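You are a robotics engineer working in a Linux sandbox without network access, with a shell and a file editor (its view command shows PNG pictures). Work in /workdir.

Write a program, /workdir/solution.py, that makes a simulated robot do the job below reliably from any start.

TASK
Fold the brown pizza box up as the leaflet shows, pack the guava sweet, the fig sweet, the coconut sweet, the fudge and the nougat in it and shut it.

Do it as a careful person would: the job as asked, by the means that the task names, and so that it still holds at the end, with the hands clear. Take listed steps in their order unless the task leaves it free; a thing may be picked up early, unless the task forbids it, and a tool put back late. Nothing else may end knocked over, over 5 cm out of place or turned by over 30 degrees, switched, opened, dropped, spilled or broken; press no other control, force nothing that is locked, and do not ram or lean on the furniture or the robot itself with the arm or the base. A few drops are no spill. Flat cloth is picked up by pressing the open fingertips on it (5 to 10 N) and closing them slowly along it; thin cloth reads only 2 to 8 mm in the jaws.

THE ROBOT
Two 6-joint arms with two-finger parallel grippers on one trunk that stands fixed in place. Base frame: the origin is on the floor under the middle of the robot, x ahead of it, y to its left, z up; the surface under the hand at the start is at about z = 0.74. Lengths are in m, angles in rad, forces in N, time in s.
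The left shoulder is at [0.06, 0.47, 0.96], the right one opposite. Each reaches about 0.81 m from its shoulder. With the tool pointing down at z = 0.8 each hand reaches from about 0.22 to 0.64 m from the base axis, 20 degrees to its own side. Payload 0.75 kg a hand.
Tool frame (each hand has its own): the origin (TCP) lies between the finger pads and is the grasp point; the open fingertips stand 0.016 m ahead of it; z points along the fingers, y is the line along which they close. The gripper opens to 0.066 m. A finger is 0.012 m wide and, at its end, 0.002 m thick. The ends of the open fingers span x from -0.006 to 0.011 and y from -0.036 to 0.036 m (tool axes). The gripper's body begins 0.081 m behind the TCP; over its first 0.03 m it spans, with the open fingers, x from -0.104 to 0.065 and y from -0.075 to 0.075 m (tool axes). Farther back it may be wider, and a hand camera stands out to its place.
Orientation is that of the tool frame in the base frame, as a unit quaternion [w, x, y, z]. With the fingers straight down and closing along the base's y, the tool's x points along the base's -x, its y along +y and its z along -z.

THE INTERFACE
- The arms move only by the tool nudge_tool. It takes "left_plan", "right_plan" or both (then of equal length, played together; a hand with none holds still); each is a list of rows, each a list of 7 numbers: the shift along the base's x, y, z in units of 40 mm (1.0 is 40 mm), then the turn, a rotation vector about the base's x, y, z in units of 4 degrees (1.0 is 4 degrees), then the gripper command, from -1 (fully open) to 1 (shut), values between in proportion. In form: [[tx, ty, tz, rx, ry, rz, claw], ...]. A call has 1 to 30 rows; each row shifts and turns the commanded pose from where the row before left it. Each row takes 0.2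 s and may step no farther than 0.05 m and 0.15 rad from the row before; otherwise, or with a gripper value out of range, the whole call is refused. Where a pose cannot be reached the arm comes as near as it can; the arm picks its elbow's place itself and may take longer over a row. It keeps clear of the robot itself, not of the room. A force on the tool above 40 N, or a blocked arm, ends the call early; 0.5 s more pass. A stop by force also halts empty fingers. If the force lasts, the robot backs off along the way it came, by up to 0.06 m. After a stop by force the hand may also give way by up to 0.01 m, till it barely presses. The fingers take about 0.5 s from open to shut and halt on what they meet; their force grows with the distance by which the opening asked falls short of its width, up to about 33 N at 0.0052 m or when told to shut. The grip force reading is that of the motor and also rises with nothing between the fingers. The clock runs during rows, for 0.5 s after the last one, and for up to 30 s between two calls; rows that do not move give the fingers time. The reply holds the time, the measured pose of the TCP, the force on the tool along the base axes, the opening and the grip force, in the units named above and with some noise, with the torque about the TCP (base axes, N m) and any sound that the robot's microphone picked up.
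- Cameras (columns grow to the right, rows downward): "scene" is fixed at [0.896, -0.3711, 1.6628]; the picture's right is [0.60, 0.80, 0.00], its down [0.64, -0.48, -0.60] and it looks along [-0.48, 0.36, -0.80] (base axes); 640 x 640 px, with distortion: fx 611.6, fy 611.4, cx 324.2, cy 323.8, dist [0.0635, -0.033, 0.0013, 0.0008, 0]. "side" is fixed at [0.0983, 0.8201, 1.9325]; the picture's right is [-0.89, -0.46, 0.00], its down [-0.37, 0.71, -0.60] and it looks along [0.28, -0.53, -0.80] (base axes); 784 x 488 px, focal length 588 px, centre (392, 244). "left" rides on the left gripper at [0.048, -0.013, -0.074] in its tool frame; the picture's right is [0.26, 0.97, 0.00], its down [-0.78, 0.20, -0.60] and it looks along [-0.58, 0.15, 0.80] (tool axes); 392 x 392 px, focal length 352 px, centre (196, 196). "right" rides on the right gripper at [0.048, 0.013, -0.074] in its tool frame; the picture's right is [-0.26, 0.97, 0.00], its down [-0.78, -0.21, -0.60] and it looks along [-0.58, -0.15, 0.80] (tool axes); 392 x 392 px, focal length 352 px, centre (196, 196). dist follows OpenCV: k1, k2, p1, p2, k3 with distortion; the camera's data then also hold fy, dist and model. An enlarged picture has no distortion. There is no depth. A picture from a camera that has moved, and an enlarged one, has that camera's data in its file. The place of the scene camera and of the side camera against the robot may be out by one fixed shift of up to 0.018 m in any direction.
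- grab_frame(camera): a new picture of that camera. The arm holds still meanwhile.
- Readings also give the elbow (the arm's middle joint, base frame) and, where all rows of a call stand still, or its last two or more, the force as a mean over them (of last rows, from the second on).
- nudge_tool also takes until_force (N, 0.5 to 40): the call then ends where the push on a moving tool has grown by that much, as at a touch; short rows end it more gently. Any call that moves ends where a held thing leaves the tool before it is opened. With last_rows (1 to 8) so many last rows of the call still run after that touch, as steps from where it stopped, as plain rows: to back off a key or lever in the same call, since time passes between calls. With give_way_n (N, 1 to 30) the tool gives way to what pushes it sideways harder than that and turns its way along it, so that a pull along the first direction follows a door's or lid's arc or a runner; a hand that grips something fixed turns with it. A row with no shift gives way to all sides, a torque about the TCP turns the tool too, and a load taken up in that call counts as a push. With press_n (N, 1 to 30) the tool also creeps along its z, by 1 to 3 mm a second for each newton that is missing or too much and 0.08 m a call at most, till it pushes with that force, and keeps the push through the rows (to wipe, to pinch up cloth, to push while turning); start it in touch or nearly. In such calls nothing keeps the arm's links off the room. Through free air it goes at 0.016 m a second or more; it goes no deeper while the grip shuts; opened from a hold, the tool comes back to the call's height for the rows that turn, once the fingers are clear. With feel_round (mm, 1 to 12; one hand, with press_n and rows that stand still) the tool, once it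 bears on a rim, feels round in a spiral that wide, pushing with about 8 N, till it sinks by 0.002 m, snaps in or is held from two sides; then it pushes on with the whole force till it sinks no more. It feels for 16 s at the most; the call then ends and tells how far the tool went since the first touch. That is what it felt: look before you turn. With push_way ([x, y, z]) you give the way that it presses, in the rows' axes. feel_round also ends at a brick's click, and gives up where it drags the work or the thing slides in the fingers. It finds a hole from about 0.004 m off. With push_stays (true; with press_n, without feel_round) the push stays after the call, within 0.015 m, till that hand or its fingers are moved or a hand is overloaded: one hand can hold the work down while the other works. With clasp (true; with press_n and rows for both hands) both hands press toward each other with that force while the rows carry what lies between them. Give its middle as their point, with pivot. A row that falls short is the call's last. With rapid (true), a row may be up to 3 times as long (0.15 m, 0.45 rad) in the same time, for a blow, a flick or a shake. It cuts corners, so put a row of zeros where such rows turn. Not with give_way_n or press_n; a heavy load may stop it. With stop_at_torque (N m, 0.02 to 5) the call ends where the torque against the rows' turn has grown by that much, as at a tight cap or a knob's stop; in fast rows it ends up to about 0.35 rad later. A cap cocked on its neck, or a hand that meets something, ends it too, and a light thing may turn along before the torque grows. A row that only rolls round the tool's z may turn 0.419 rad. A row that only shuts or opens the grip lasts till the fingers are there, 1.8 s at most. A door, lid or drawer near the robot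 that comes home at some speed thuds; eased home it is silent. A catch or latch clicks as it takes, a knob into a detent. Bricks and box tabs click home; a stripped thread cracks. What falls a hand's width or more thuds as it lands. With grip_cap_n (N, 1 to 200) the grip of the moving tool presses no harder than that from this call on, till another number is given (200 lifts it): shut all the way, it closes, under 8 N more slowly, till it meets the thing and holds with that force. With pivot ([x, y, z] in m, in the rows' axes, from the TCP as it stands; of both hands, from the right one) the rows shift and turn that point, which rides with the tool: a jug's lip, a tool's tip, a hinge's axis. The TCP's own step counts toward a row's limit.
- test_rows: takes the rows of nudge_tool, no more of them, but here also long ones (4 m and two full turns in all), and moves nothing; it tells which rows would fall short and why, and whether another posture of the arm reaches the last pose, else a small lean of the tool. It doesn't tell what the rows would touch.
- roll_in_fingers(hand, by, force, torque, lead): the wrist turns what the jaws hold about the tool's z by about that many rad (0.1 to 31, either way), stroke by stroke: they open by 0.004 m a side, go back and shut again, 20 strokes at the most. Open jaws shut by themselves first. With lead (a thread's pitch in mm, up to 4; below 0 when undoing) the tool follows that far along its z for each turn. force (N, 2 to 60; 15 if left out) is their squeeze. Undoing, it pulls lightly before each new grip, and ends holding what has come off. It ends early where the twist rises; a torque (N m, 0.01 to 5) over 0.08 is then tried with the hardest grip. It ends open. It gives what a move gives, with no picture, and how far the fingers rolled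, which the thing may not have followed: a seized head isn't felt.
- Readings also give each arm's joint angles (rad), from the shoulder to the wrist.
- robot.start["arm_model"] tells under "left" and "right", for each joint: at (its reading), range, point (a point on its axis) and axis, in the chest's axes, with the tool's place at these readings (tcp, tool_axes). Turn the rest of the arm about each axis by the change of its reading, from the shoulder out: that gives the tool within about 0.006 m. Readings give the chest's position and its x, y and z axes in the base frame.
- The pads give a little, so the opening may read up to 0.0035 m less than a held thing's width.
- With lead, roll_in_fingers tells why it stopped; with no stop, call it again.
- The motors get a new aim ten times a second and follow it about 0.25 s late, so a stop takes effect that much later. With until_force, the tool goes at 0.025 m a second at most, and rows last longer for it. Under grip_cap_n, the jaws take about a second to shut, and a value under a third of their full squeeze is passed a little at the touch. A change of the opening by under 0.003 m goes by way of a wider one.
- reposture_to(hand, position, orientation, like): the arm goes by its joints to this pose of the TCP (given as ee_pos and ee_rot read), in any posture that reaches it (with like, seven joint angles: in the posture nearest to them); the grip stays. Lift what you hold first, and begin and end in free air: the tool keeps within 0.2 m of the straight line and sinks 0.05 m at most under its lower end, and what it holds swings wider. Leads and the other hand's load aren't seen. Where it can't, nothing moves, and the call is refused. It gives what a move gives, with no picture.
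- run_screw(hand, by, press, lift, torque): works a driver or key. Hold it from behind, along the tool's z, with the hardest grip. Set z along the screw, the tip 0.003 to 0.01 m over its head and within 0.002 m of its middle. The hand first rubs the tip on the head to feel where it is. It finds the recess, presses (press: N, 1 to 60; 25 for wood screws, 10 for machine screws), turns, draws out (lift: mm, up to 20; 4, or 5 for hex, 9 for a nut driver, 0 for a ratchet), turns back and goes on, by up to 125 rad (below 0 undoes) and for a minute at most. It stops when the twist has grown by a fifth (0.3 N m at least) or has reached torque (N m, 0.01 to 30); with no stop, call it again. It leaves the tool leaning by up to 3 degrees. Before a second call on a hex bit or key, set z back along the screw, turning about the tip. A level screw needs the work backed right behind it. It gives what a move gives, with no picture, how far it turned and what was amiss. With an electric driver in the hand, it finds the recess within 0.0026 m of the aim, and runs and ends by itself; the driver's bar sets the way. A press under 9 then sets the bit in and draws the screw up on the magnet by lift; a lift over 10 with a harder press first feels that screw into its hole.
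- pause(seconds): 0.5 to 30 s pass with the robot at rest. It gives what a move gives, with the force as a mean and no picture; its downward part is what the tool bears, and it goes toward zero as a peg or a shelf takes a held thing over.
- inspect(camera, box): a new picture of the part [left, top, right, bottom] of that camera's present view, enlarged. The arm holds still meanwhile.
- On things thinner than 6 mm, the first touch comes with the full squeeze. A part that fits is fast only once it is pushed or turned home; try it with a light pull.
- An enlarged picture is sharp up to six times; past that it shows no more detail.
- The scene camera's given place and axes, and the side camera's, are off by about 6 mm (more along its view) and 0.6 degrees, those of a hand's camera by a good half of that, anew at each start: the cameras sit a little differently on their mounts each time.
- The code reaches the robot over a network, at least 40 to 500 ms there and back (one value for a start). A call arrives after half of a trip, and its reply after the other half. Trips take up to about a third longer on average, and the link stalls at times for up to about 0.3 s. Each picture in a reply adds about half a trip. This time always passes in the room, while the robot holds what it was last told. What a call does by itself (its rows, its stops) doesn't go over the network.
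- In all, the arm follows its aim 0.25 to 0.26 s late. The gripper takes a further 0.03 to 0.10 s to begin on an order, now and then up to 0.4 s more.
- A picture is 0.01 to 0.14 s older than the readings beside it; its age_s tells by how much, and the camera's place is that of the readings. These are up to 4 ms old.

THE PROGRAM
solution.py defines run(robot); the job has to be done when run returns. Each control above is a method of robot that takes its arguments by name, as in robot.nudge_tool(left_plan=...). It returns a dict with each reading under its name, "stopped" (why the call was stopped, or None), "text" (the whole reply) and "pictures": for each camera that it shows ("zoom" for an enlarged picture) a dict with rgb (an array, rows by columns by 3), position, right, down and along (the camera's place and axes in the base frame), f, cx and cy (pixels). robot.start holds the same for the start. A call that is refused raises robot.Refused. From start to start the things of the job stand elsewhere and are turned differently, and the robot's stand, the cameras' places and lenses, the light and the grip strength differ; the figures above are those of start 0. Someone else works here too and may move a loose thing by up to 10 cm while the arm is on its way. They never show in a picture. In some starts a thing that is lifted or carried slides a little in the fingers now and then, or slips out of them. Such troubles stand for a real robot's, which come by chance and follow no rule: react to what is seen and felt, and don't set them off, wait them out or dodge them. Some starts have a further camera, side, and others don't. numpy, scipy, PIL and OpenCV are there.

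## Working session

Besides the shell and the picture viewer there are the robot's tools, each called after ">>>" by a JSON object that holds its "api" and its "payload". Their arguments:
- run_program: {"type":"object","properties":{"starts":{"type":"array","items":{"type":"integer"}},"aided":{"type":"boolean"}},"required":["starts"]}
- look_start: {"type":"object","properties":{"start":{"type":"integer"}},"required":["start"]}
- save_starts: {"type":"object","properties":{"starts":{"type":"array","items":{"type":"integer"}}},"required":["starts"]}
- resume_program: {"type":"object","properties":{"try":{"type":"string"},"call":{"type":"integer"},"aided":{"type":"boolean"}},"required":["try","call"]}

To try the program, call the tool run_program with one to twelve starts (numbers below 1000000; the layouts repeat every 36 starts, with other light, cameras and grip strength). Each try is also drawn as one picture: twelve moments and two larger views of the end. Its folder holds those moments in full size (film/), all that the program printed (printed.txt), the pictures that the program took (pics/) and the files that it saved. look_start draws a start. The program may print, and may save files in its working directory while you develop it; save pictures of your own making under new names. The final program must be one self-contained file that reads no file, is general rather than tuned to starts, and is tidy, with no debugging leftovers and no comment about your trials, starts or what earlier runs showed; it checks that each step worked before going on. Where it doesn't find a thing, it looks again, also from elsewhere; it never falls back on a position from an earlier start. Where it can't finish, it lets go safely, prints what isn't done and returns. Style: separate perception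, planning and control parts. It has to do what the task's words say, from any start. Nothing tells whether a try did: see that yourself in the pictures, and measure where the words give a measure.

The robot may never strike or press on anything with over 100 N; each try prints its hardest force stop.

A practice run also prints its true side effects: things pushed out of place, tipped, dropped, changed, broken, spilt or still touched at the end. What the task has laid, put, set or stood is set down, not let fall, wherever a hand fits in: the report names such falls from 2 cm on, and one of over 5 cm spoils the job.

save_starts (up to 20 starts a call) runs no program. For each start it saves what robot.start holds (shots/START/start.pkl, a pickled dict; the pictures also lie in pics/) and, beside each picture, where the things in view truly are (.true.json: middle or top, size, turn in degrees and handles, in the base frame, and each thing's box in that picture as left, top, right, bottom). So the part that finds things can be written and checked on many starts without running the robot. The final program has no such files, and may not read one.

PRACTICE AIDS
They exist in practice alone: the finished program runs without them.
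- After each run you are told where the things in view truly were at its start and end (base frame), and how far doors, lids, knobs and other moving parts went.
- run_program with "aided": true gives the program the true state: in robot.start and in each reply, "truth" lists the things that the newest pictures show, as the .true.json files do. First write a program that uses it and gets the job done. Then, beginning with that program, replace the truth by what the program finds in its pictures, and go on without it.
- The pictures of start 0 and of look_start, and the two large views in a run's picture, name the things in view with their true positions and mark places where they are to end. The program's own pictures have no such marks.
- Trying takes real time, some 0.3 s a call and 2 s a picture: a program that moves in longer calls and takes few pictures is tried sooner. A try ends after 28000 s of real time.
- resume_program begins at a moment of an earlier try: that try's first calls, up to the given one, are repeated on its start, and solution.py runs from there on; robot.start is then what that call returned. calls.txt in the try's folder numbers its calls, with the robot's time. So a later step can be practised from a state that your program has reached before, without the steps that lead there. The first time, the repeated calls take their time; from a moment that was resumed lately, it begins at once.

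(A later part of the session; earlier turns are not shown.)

View /workdir/v/a.png

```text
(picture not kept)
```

```bash
cd /workdir; ls runs; cat runs/009_start30/calls.txt | tail -12
```

```text
003_start30
004_start30
005_start21
005_start30
006_start30
007_start21
007_start30
008_start30
009_start30
46 62.1 s nudge_tool
47 63.0 s nudge_tool
48 63.9 s nudge_tool
49 64.2 s inspect
50 65.2 s nudge_tool
51 66.1 s nudge_tool
52 67.0 s nudge_tool
53 67.2 s inspect
54 67.5 s grab_frame
55 68.5 s nudge_tool
56 68.7 s inspect
57 72.5 s pause
```

```bash
cd /workdir && ls && cat src/a_base.py && cat exp/ctl0.py && cat exp/e4.py && cat mk.sh tile.py
```

```text
an1.pkl
an1.py
an2.py
an3.py
an4.py
devutil.py
exp
flatfit.py
kin.py
mk.sh
pics
runs
shots
solution.py
src
start0
tile.py
v
import numpy as np
import cv2
from scipy import ndimage
from scipy.spatial.transform import Rotation

MM = 0.001
DEG = np.pi / 180
UP = np.array([0.0, 0.0, 1.0])


def unit(v):
    v = np.asarray(v, float)
    return v / np.linalg.norm(v)


def turn(w):
    """Rotation matrix of a rotation vector."""
    return cv2.Rodrigues(np.asarray(w, float).reshape(3))[0]


def turn_of(R):
    """Rotation vector of a rotation matrix."""
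    return Rotation.from_matrix(R).as_rotvec()


def cross(a, b):
    return np.array([a[1] * b[2] - a[2] * b[1], a[2] * b[0] - a[0] * b[2], a[0] * b[1] - a[1] * b[0]])


def tool_frame(z, y):
    """Tool axes with the fingers along z, closing as nearly along y as they can."""
    z = unit(z)
    y = unit(np.asarray(y, float) - z * (z @ np.asarray(y, float)))
    return np.stack([cross(y, z), y, z], 1)


def from_quat(q):
    return Rotation.from_quat([q[1], q[2], q[3], q[0]]).as_matrix()


def to_quat(R):
    x, y, z, w = Rotation.from_matrix(R).as_quat()
    return [float(w), float(x), float(y), float(z)]


JOINTS = [0, 1, 3, 4, 5, 6]


class Kinematics:
    """The six moving joints of one arm."""

    def __init__(self, model, chest):
        self.at = np.array(model['at'], float)[JOINTS]
        self.limits = np.array(model['range'], float)[JOINTS]
        self.points = np.array(model['point'], float)[JOINTS] + chest
        axes = np.array(model['axis'], float)[JOINTS]
        self.axes = axes / np.linalg.norm(axes, axis=1)[:, None]
        self.tcp = np.array(model['tcp'], float) + chest
        self.tool = Rotation.from_matrix(np.array(model['tool_axes'], float).T).as_matrix()

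    def chain(self, q):
        """TCP, tool axes, and a point and the direction of each joint axis."""
        R, t = np.eye(3), np.zeros(3)
        points, axes = np.empty((6, 3)), np.empty((6, 3))
        for i in range(6):
            points[i], axes[i] = R @ self.points[i] + t, R @ self.axes[i]
            R = R @ turn(self.axes[i] * (q[i] - self.at[i]))
            t = points[i] - R @ self.points[i]
        return R @ self.tcp + t, R @ self.tool, points, axes

    def pose(self, q):
        return self.chain(q)[:2]

    def solve(self, p, R, q):
        """Joint angles near q for a pose, and by how much they miss it."""
        q = np.array(q, float)
        for _ in range(40):
            p0, R0, points, axes = self.chain(q)
            error = np.r_[p - p0, 0.2 * turn_of(R @ R0.T)]
            if error @ error < 1e-11:
                break
            J = np.r_[np.cross(axes, p0 - points).T, 0.2 * axes.T]
            step = np.linalg.solve(J.T @ J + 2e-6 * np.eye(6), J.T @ error)
            q += step * min(1.0, 0.4 / np.abs(step).max())
            q = np.clip(q, self.limits[:, 0], self.limits[:, 1])
        return q, float(np.linalg.norm(error))

    def weight_torques(self, q):
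        """Torques of the arm's own weight about its joints, roughly."""
        p, R, points, axes = self.chain(q)
        masses = ((1, 0.8, (points[1] + points[2]) / 2), (2, 1.0, (points[2] + points[4]) / 2),
                  (5, 1.0, 0.45 * points[4] + 0.55 * p))
        return np.array([sum(-9.8 * m * cross(c - points[j], UP) @ axes[j] for last, m, c in masses if last >= j)
                         for j in range(6)])
import pickle, json
LOG=open('log.txt','w')
def log(*a):
    print(*a,file=LOG); LOG.flush()
np.set_printoptions(precision=1,suppress=True,linewidth=200)
FRICTION=np.array([2.5,16.5,8.0,2.5,4.0,3.5])*MM
SAG=np.array([0,2.8,1.4,0,0,0])*MM
STIFF=np.array([100.,210,230,60,110,30])
TIP=np.array([0,0,0.016])
class Arm:
    def __init__(s,name,start):
        s.name=name; s.kin=Kinematics(start['arm_model'][name],np.array([0,0,0.96])); s.offset=np.zeros(6)
        s.read(start); s.gap=0.066; s.bias=np.zeros(6); s.width=FRICTION.copy(); s.push=np.zeros(3); s.at=TIP
        s.reset(*s.kin.pose(s.q-SAG*s.kin.weight_torques(s.q)))
    def reset(s,p,R):
        s.cmd=(np.array(p),R); s.aim=s.q.copy(); s.side=np.zeros(6); s.last=np.zeros(6); s.bias=np.zeros(6)
    def read(s,r):
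        n=s.name
        s.q=s.kin.solve(np.array(r[n+'_ee_pos']),from_quat(r[n+'_ee_rot']),np.array(r[n+'_joint angles'])[JOINTS])[0]
        s.force=np.array(r.get(n+'_mean force',r[n+'_ft_force'])); s.opening=r[n+'_finger_gap']; s.grip=r[n+'_finger_force']
    def pose(s): return s.kin.pose(s.q+s.offset)
    def goal(s): return s.kin.pose(s.aim+s.offset)
    def rows(s,path):
        out=[]
        for p,R,gap,*push in path:
            q,miss=s.kin.solve(p,R,s.aim+s.offset); q=q-s.offset
            if miss>0.001: log('MISS',s.name,miss,q)
            if abs(q[4])<0.2: log('SING',s.name,q)
            s.side=np.clip(s.side+(q-s.aim)/0.0015,-1,1); s.aim=q; s.gap=gap
            if push: s.push=np.array(push[0],float)
            out+=s.row()
        return out
    def row(s):
        p,R,P,A=s.kin.chain(s.aim); tau=np.cross(A,p+R@s.at-P)@s.push
        p,R=s.kin.pose(s.aim-SAG*s.kin.weight_torques(s.aim)+s.width*s.side+s.bias+tau/STIFF)
        d=p-s.cmd[0]; w=turn_of(R@s.cmd[1].T); s.cmd=(p,R)
        n=int(max(np.linalg.norm(d)/0.049,np.linalg.norm(w)/0.148))+1
        return [[float(v) for v in np.r_[d/n/0.04,w/n/(4*DEG),np.clip(1-s.gap/0.033,-1,1)]]]*n
    def relax(s):
        s.last=s.side; s.side=np.zeros(6); return s.row()
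class Ctl:
    def __init__(s,robot):
        s.robot=robot; s.arms={n:Arm(n,robot.start) for n in('left','right')}; s.L=s.arms['left']; s.R=s.arms['right']; s.r=robot.start; s.n=0; s.truth={}; s.note(s.r)
    def note(s,r):
        for t in r.get('truth',[]): s.truth[t['name'].replace('brown pizza ','').replace('box ','')]=t
    def take(s,r):
        s.r=r; s.n+=1
        for a in s.arms.values(): a.read(r)
        if r['stopped']: log('STOPPED',r['stopped'])
        for l in r['text'].split('\n'):
            if 'sound' in l or 'click' in l or 'thud' in l: log('SOUND',l)
        s.note(r)
    def send(s,rows,**kw):
        n=max(len(v) for v in rows.values())
        rows={k:v+[[0.0]*6+[v[-1][6]]]*(n-len(v)) for k,v in rows.items()}
        for i in range(0,n,30): s.take(s.robot.nudge_tool(**{k+'_plan':v[i:i+30] for k,v in rows.items()},**kw))
    def play(s,arm,path,rest=2,relax=True,**kw):
        r=arm.rows(path) if path else arm.row(); r=r+[[0.0]*6+[r[-1][6]]]*rest
        if relax: r=r+arm.relax()
        s.send({arm.name:r},**kw)
    def line(s,arm,p,R,gap=None,push=None,step=0.025,turnstep=0.1):
        p0,R0=arm.goal(); g0=arm.gap; gap=g0 if gap is None else gap; w=turn_of(R@R0.T); f0=arm.push; f1=f0 if push is None else np.array(push,float)
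        n=int(max(np.linalg.norm(p-p0)/step,np.linalg.norm(w)/turnstep,np.linalg.norm(f1-f0)/6))+1
        return [(p0+(p-p0)*t,turn(w*t)@R0,g0+(gap-g0)*t,f0+(f1-f0)*t) for t in np.arange(1,n+1)/n]
    def settle(s,arm,tol=0.001,tries=3):
        for i in range(tries+1):
            e=arm.aim-arm.q; err=arm.goal()[0]-arm.pose()[0]
            log('   settle',arm.name,err*1000,e*1000)
            done=(np.linalg.norm(err)<tol and np.abs(e).max()<0.012) or i==tries
            use=np.abs(e)>np.array([0.7,0.8,1.2,4,3,4])*MM
            moved=np.abs(arm.last)>0.9
            arm.bias+=np.where(moved,0.6,0.0)*e*use
            arm.width=np.clip(arm.width+np.where(moved,0.3,0)*e*use*arm.last,0.5*FRICTION,1.4*FRICTION)
            if done: break
            arm.side=np.sign(e)*use
            s.play(arm,None)
    def go(s,arm,p,R,gap=None,push=None,settle=True,**kw):
        s.play(arm,s.line(arm,np.array(p),R,gap,push,**kw))
        if settle and not arm.push.any(): s.settle(arm)
    def jump(s,arm,p,R,like=None):
        kw={} if like is None else {'like':[float(v) for v in np.insert(like,2,0)]}
        s.take(s.robot.reposture_to(hand=arm.name,position=[float(v) for v in p],orientation=to_quat(R),**kw)); arm.reset(p,R)
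    def angles(s,tag=''):
        b=s.truth.get('box',{})
        log(tag,'#%d'%s.n,np.array(b.get('centre'))*1000,b.get('yaw'),b.get('tilt') or '',{k:v['now'] for k,v in s.truth.items() if abs(v.get('now',0))>0.4},'FL',s.L.force,'FR',s.R.force,'gap',s.L.opening,s.R.opening)
    def zoom(s,cam,X,half=0.09):
        p=s.robot.start['pictures'].get(cam) or CAMS[cam]; d=np.array(X)-p['position']; z=d@p['along']
        u=p['cx']+p['f']*(d@p['right'])/z; v=p['cy']+p['f']*(d@p['down'])/z; h=p['f']*half/z
        r=s.robot.inspect(camera=cam,box=[int(u-h),int(v-h),int(u+h),int(v+h)]); s.n+=1; s.note(r)
    def grab(s,cam):
        r=s.robot.grab_frame(camera=cam); s.n+=1; s.note(r)
        return r['pictures'][cam]
def run(robot):
    c=Ctl(robot); L,R=c.L,c.R
    L.offset=np.array([-15.,19.1,-22.8,-10.5,69.9,-48.9])*MM; R.offset=np.array([1.,1.7,2.5,11.5,-19.,-34.8])*MM
    B=turn(UP*-178.4*DEG); O=np.array([0.34,0.019,0.736])
    W=lambda x,y,z: O+B@np.array([x,y,z])*MM
    c.jump(R,np.array([0.3,-0.4,1.0]),tool_frame([0,0,-1],[0,1,0]))
    def at(x,z,roll,gap=0.066,cmd=None):
        Rt=turn(B@np.array([0,1,0])*roll*DEG)@tool_frame([0,0,-1],B@[-1,0,0])
        return (W(x,-50,z)-Rt@[0,-gap/2,0.016],Rt,gap if cmd is None else cmd)
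    def rep(tag,A=L):
        p,Rt=A.pose(); g=A.opening/2
        log(tag,'-y',B.T@(p+Rt@[0,-g,0.016]-O)*1000,'+y',B.T@(p+Rt@[0,g,0.016]-O)*1000,'grip',A.grip); c.angles('      ')
    Z=lambda: c.zoom('scene',W(-115,-50,20),0.07)
    for cap,N in ((8,20),(14,24),(20,28)):
        b=c.truth['box']; a=c.truth['inner wall']['pivot']; l=c.truth['lid']['pivot']
        O=np.array(b['centre'][:2]+[0.736]); B=turn(UP*(np.arctan2(l[1]-a[1],l[0]-a[0])-np.pi/2))
        x0=-73.5
        c.go(L,*at(x0,40,-3),settle=False); c.go(L,*at(x0,9,-3)); rep('above')
        L.at=np.array([0,-0.028,0.016])
        c.go(L,*at(x0,3,-3),push=[0,0,-N]); rep('press')
        c.play(L,[at(x0,3,-3,0.063,0)]*2,grip_cap_n=cap); rep('squeeze'); c.grab('left')
        ok=True
        for roll in (1,5,9,13,18,24,30,36,42):
            g=L.opening
            c.play(L,[at(x0,3,roll,g,0)],relax=False,rest=0); rep('roll%d'%roll)
            if roll in (9,24,42): Z()
            if L.opening<0.03: ok=False; break
        if ok:
            c.grab('left')
            c.play(L,[at(x0,3,roll,g,0.066)],grip_cap_n=200); rep('open'); Z()
            c.take(robot.pause(seconds=3)); rep('wait')
            break
        c.go(L,*at(x0,30,0,0,0),push=[0,0,0],settle=False); L.at=TIP
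        c.play(L,[at(x0,30,0)],grip_cap_n=200); c.grab('scene')
#!/bin/bash
cat "$@" > /workdir/solution.py; python3 -c "import ast;ast.parse(open('/workdir/solution.py').read())"; date
import sys, numpy as np, cv2
from PIL import Image
def tile(files, out, cols=3, size=520, labels=True):
    ims=[]
    for f in files:
        im=np.array(Image.open(f).convert('RGB'))
        h,w=im.shape[:2]; s=size/max(h,w)
        im=cv2.resize(im,(int(w*s),int(h*s)),interpolation=cv2.INTER_AREA if s<1 else cv2.INTER_CUBIC)
        c=np.zeros((size,size,3),np.uint8); c[:im.shape[0],:im.shape[1]]=im
        if labels: cv2.putText(c,f.split('/')[-1][:-4],(4,16),cv2.FONT_HERSHEY_SIMPLEX,0.55,(255,255,0),1,cv2.LINE_AA)
        ims.append(c)
    while len(ims)%cols: ims.append(np.zeros_like(ims[0]))
    Image.fromarray(np.vstack([np.hstack(ims[i:i+cols]) for i in range(0,len(ims),cols)])).save(out)
if __name__=='__main__':
    tile(sys.argv[4:],sys.argv[1],int(sys.argv[2]),int(sys.argv[3]))
```

View /workdir/start0/pics/000_scene.png

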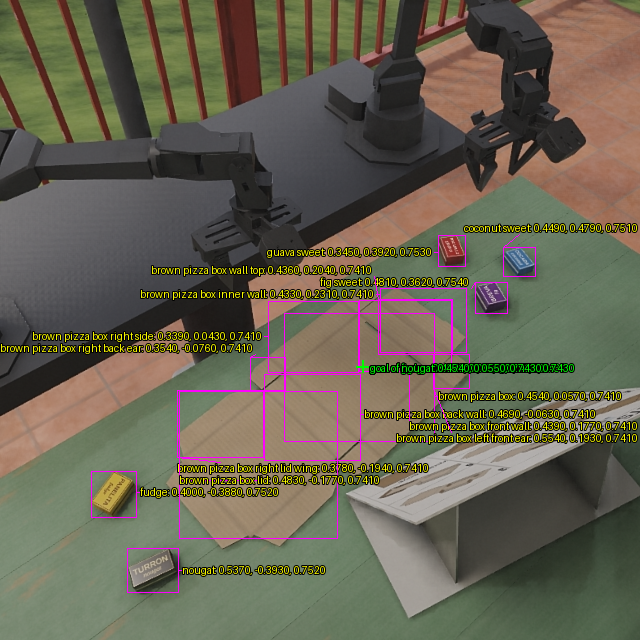

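```bash
cd /workdir && ls runs runs/009* runs/009*/pics v; cat runs/009*/log.txt | tail -60; cat shots/0/pics/000_scene.true.json | head -c 5000
```

```text
runs:
003_start30
004_start30
005_start21
005_start30
006_start30
007_start21
007_start30
008_start30
009_start30

runs/009_start30:
calls.txt
film
film.png
log.txt
pics
printed.txt
solution.py

runs/009_start30/pics:
000_left.json
000_left.png
000_right.json
000_right.png
000_scene.json
000_scene.png
000_side.json
000_side.png
009_left.json
009_left.png
014_zoom.json
014_zoom.png
018_scene.json
018_scene.png
028_left.json
028_left.png
032_zoom.json
032_zoom.png
037_zoom.json
037_zoom.png
041_scene.json
041_scene.png
049_left.json
049_left.png
054_zoom.json
054_zoom.png
059_zoom.json
059_zoom.png
063_zoom.json
063_zoom.png
064_left.json
064_left.png
066_zoom.json
066_zoom.png

v:
a.png
b.png
grid0.png
grid1.png
grid2.png
grid3.png
gridall.png
roll5 -y [-74.7 -50.7   3.1] +y [-135.5  -50.8    8.8] grip 6.6
       #9 [340.  19. 741.] -178.0  {'left side': 10.2} FL [ 9.2 -9.4 16.3] FR [ 2.   0.5 -0.5] gap 0.0611 0.066
roll9 -y [-75.8 -50.9   3.5] +y [-113.6  -50.6    9. ] grip 1.6
       #10 [341.  20. 741.] -178.0  {} FL [-5.8  0.3 20.4] FR [ 3.   0.5 -0.6] gap 0.0382 0.066
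roll13 -y [-78.8 -49.6   3.8] +y [-100.3  -49.7    8.6] grip 0.0
       #12 [344.  19. 741.] -178.0  {} FL [ 5.  -9.1 16.4] FR [ 2.7  0.7 -0.5] gap 0.022 0.066
   settle left [-1.   0.5 -2. ] [-0.6  2.   3.1  3.6 -1.3  1.6]
   settle left [ 0.6 -1.2  2.3] [-1.1 -2.3 -3.6  5.5  1.9 -5. ]
   settle left [-1.1  0.5 -0.6] [-0.4 -2.4  7.1  3.6 -2.8 -1.1]
   settle left [-0.2 -0.7  1. ] [-0.  -2.1  0.9  3.4 -0.9 -0.4]
above -y [-73.9 -50.8   8. ] +y [-139.4  -50.7    4.6] grip 0.1
       #20 [344.  21. 741.] -178.0  {} FL [-3.3  3.9 -0.4] FR [2.3 0.6 1. ] gap 0.0656 0.066
press -y [-74.3 -51.5   2.4] +y [-139.   -51.4   -0.4] grip 0.0
       #21 [343.  21. 741.] -178.0  {} FL [-0.2 -2.4 26.7] FR [ 1.4  0.9 -1.1] gap 0.0647 0.066
squeeze -y [-75.1 -51.5   2.4] +y [-135.4  -51.4   -0.3] grip 12.1
       #22 [344.  21. 741.] -178.0  {} FL [ 2.3 -2.1 22.9] FR [1.2 0.8 0.6] gap 0.0604 0.066
roll1 -y [-75.1 -51.5   2.7] +y [-135.1  -51.3    3.8] grip 14.6
       #24 [344.  21. 741.] -178.0  {'left side': 4.6} FL [ 11.  -10.4  18. ] FR [1.6 0.7 0.3] gap 0.06 0.066
roll5 -y [-74.9 -51.4   3.2] +y [-134.4  -51.5    8.4] grip 13.6
       #25 [344.  21. 741.] -178.0  {'left side': 9.7} FL [11.7 -9.7 18.3] FR [1.7 1.6 0.2] gap 0.0598 0.066
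roll9 -y [-74.8 -51.4   3.4] +y [-133.4  -51.6   12.7] grip 12.7
       #26 [344.  21. 741.] -178.0  {'left side': 14.8} FL [11.1 -9.5 18.9] FR [ 1.4  0.7 -0.2] gap 0.0594 0.066
roll13 -y [-75.  -51.4   3.7] +y [-132.3  -51.6   17.3] grip 13.9
       #28 [344.  21. 741.] -178.0  {'left side': 20.3} FL [ 8.9 -9.9 19.4] FR [ 1.4  0.7 -0.3] gap 0.0589 0.066
roll18 -y [-74.7 -51.4   3.9] +y [-130.   -51.8   22. ] grip 12.4
       #29 [343.  21. 741.] -178.0  {'left side': 26.2} FL [ 10.8 -10.2  18.5] FR [1.6 0.9 0.3] gap 0.0582 0.066
roll24 -y [-81.9 -53.2   4.2] +y [-95.6 -53.1  10. ] grip 0.0
       #30 [346.  23. 741.] -178.0  {'left side': 9.9} FL [-2.1 -3.  15.4] FR [ 1.8  1.2 -0.7] gap 0.0149 0.066
   settle left [ 0.6 -1.2  2.3] [ 0.2 -2.2 -4.   1.8  2.2 -1.6]
   settle left [-1.3  0.2  0.6] [-0.  -2.   2.   4.1  4.1 -2.9]
   settle left [-0.4 -0.  -0.2] [-0.  -2.8  6.3  2.  -5.4 -2.3]
above -y [-74.  -50.    9.2] +y [-139.8  -50.1    5.7] grip 0.0
       #38 [348.  27. 741.] -178.0  {'left side': 9.9} FL [-4.8  5.1 -0.3] FR [0.5 0.4 0.5] gap 0.0659 0.066
press -y [-74.7 -50.9   2.5] +y [-139.5  -50.9   -0.3] grip 0.0
       #39 [348.  27. 741.] -178.0  {'left side': 9.9} FL [ 3.7 -4.4 28.9] FR [ 0.5  0.3 -0.8] gap 0.0649 0.066
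squeeze -y [-79.1 -51.5   2.4] +y [-134.7  -51.3    0.4] grip 19.3
       #40 [349.  27. 741.] -178.0  {'left side': 10.6} FL [-0.4  2.3 23.6] FR [-0.3 -0.2 -0.4] gap 0.0557 0.066
roll1 -y [-77.9 -52.3   2.8] +y [-133.2  -52.5    4.1] grip 18.9
       #42 [348.  28. 741.] -178.0  {'left side': 14.9} FL [ 13.2 -11.4  20.9] FR [0.7 0.5 0. ] gap 0.0553 0.066
roll5 -y [-77.8 -52.7   3.3] +y [-131.8  -53.     8.4] grip 15.1
       #43 [348.  28. 741.] -178.0  {'left side': 20.0} FL [13.6 -9.8 21.6] FR [ 0.  -0.1 -0.4] gap 0.0542 0.066
roll9 -y [-81.3 -54.4   3.3] +y [-126.1  -54.5   10.6] grip 19.5
       #44 [342.  28. 741.] -177.0  {'front wall': 0.6, 'left side': 21.8} FL [10.3 -9.1 19.4] FR [ 0.7  0.9 -1.3] gap 0.0454 0.066
roll13 -y [-79.6 -55.1   3.4] +y [-123.4  -55.4   13.9] grip 18.9
       #46 [341.  28. 741.] -176.0  {'front wall': 0.6, 'left side': 25.9} FL [ 14.3 -10.1  21.5] FR [ 0.   0.5 -0.3] gap 0.0451 0.066
roll18 -y [-78.5 -55.3   3.7] +y [-121.4  -55.6   17.6] grip 18.2
       #47 [340.  29. 741.] -176.0  {'front wall': 0.6, 'left side': 30.5} FL [ 13.6 -11.   21.8] FR [ 0.4  0.5 -0.5] gap 0.0451 0.066
roll24 -y [-78.1 -55.1   4.1] +y [-119.2  -55.3   22.5] grip 18.1
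       #48 [340.  29. 741.] -176.0  {'front wall': 0.6, 'left side': 36.8} FL [ 13.3 -11.1  22.3] FR [0.5 0.5 0.2] gap 0.045 0.066
roll30 -y [-77.7 -54.9   4.7] +y [-116.4  -55.    27.1] grip 18.2
       #50 [339.  29. 741.] -176.0  {'front wall': 0.6, 'left side': 42.9} FL [11.1 -8.3 23.1] FR [ 0.8  0.7 -0.4] gap 0.0448 0.066
roll36 -y [-77.2 -54.3   4.8] +y [-113.5  -54.2   31.1] grip 17.5
       #51 [339.  29. 741.] -176.0  {'front wall': 0.6, 'left side': 49.0} FL [11.8 -9.6 22.8] FR [-0.5  0.6 -0.2] gap 0.0448 0.066
roll42 -y [-76.7 -53.9   4.7] +y [-109.8  -53.6   34.5] grip 16.9
       #52 [339.  29. 741.] -176.0  {'front wall': 0.6, 'left side': 55.1} FL [ 7.3 -3.9 29.8] FR [0.5 0.2 0.4] gap 0.0445 0.066
STOPPED stopped in row 1 (left hand): the force on the tool passed its limit at 48 N (the readings are from after the stop); the commanded pose is now the measured one
open -y [-78.8 -55.2   6.3] +y [-113.9  -54.9   38.8] grip 0.1
       #55 [340.  29. 741.] -177.0  {'front wall': 0.5, 'left side': 24.5} FL [ 1.4 -1.1  1.6] FR [ 0.3  0.6 -0.6] gap 0.0478 0.066
wait -y [-78.8 -54.9   6.3] +y [-114.   -54.6   38.8] grip 0.1
       #57 [341.  29. 741.] -177.0  {'front wall': 0.5, 'left side': 24.5} FL [ 0.8 -0.9  0.9] FR [1.5 0.2 1.3] gap 0.0478 0.066
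{"time_s": 0.0, "things": [{"name": "brown pizza box", "centre": [0.454, 0.057, 0.741], "size": [0.183, 0.193, 0.003], "yaw": -173.0, "tilt": 0, "foot_top_z": [0.74, 0.743], "box": [284, 313, 434, 441]}, {"name": "guava sweet", "centre": [0.345, 0.392, 0.753], "size": [0.058, 0.038, 0.026], "yaw": -28.0, "tilt": 0, "foot_top_z": [0.74, 0.766], "box": [438, 235, 465, 266]}, {"name": "brown pizza box inside", "top": [0.454, 0.055, 0.743], "size": [0.156, 0.156], "yaw": -173.0}, {"name": "fig sweet", "centre": [0.481, 0.362, 0.754], "size": [0.05, 0.04, 0.028], "yaw": 159.0, "tilt": 0, "foot_top_z": [0.74, 0.768], "box": [475, 282, 507, 313]}, {"name": "coconut sweet", "centre": [0.449, 0.479, 0.751], "size": [0.054, 0.036, 0.022], "yaw": -16.0, "tilt": 0, "foot_top_z": [0.74, 0.762], "box": [503, 247, 535, 276]}, {"name": "fudge", "centre": [0.4, -0.388, 0.752], "size": [0.056, 0.036, 0.024], "yaw": -64.0, "tilt": 0, "foot_top_z": [0.74, 0.764], "box": [91, 471, 136, 517]}, {"name": "nougat", "centre": [0.537, -0.393, 0.752], "size": [0.06, 0.032, 0.024], "yaw": 78.0, "tilt": 0, "foot_top_z": [0.74, 0.764], "box": [127, 548, 178, 592]}, {"name": "brown pizza box right back ear", "centre": [0.354, -0.076, 0.741], "handles": [[0.361, -0.096, 0.741]], "moves": "turns", "axis": [-0.99, -0.12, 0.0], "pivot": [0.35, -0.05, 0.741], "now": 0.0, "shut_open": [90.0, 0.0], "box": [250, 357, 285, 390]}, {"name": "brown pizza box right side", "centre": [0.339, 0.043, 0.741], "moves": "turns", "axis": [-0.12, 0.99, 0.0], "pivot": [0.363, 0.046, 0.741], "now": 0.0, "shut_open": [90.0, 0.0], "box": [268, 301, 358, 372]}, {"name": "brown pizza box back wall", "centre": [0.469, -0.063, 0.741], "moves": "turns", "axis": [-0.99, -0.12, 0.0], "pivot": [0.466, -0.039, 0.741], "now": -0.0, "shut_open":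 [90.0, 0.0], "box": [264, 374, 360, 460]}, {"name": "brown pizza box right lid wing", "centre": [0.378, -0.194, 0.741], "handles": [[0.366, -0.206, 0.741]], "moves": "turns", "axis": [-0.12, 0.99, 0.0], "pivot": [0.396, -0.188, 0.741], "now": 0.0, "shut_open": [90.0, 0.0], "box": [177, 390, 263, 457]}, {"name": "brown pizza box inner wall", "centre": [0.433, 0.231, 0.741], "handles": [[0.431, 0.246, 0.741]], "moves": "turns", "axis": [0.99, 0.12, 0.0], "pivot": [0.436, 0.207, 0.741], "now": 0.0, "shut_open": [90.0, 0.0], "box": [380, 288, 466, 352]}, {"name": "brown pizza box lid", "centre": [0.483, -0.177, 0.741], "moves": "turns", "axis": [-0.99, -0.12, 0.0], "pivot": [0.472, -0.087, 0.741], "now": 0.0, "shut_open": [90.0, 0.0], "box": [179, 391, 337, 538]}, {"name": "brown pizza box wall top", "centre": [0.436, 0.204, 0.741], "moves": "turns", "axis": [0.99, 0.12, 0.0], "pivot": [0.436, 0.201, 0.741], "now": -0.0, "shut_open": [90.0, 0.0], "box": [378, 299, 452, 354]}, {"name": "brown pizza box front wall", "centre": [0.439, 0.177, 0.741], "moves": "turns", "axis": [0.99, 0.12, 0.0], "pivot": [0.442, 0.153, 0.741], "now": -0.0, "shut_open": [90.0, 0.0], "box": [359, 300, 451, 371]}, {"name": "brown pizza box left front ear", "centre": [0.554, 0.193, 0.741], "handles": [[0.541, 0.214, 0.741]], "moves": "turns", "axis": [0.99, 0.12, 0.0], "pivot": [0.558, 0.164, 0.741], "now": -0.0, "shut_open": [90.0, 0.0], "box": [433, 354, 469, 388]}]}
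```

View /workdir/start0/pics/000_side.png

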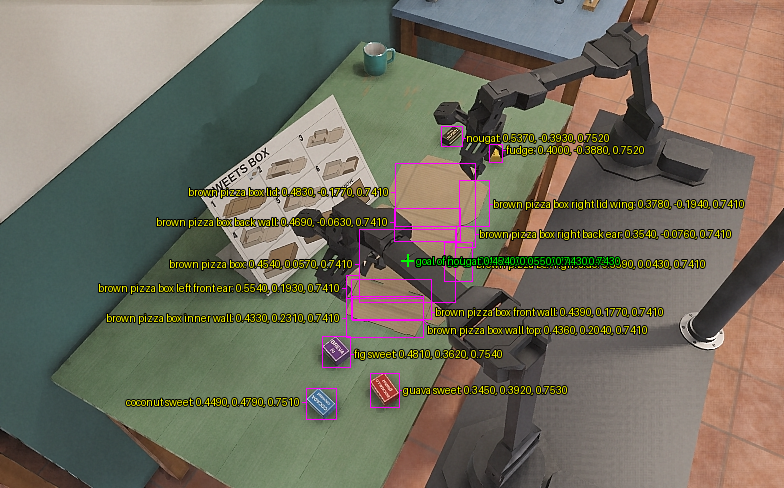

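```bash
cd /workdir && ls runs/003_start30/pics runs/004_start30/pics | grep png; python3 tile.py v/a.png 3 520 runs/009_start30/pics/0{54,59,63,66}_zoom.png runs/009_start30/pics/0{49,64}_left.png
```

```text
000_left.png
000_right.png
000_scene.png
000_side.png
001_zoom.png
002_zoom.png
003_zoom.png
004_zoom.png
005_zoom.png
006_zoom.png
007_zoom.png
008_zoom.png
000_left.png
000_right.png
000_scene.png
000_side.png
015_left.png
```

View /workdir/v/a.png

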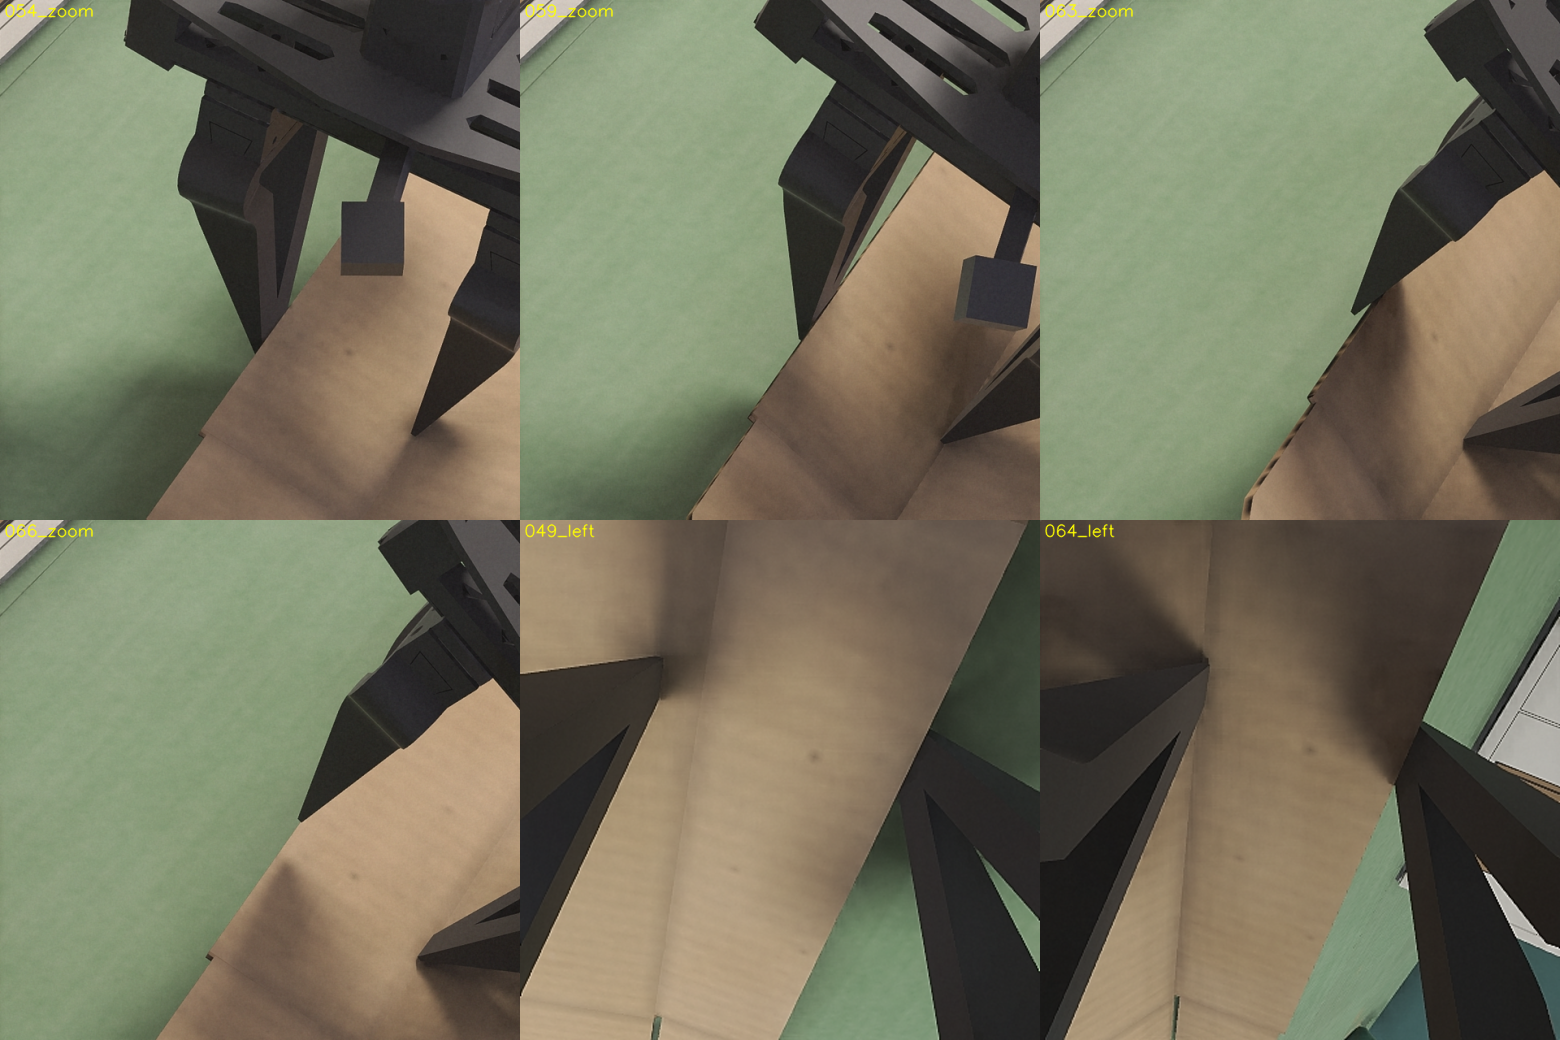

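```bash
cd /workdir && python3 tile.py v/a.png 3 600 runs/003_start30/pics/00{1,2,3,4,5,6,7,8}_zoom.png; cat runs/003_start30/calls.txt
```

```text
1 0.1 s inspect
2 0.4 s inspect
3 0.7 s inspect
4 0.9 s inspect
5 1.1 s inspect
6 1.4 s inspect
7 1.6 s inspect
8 1.9 s inspect
```

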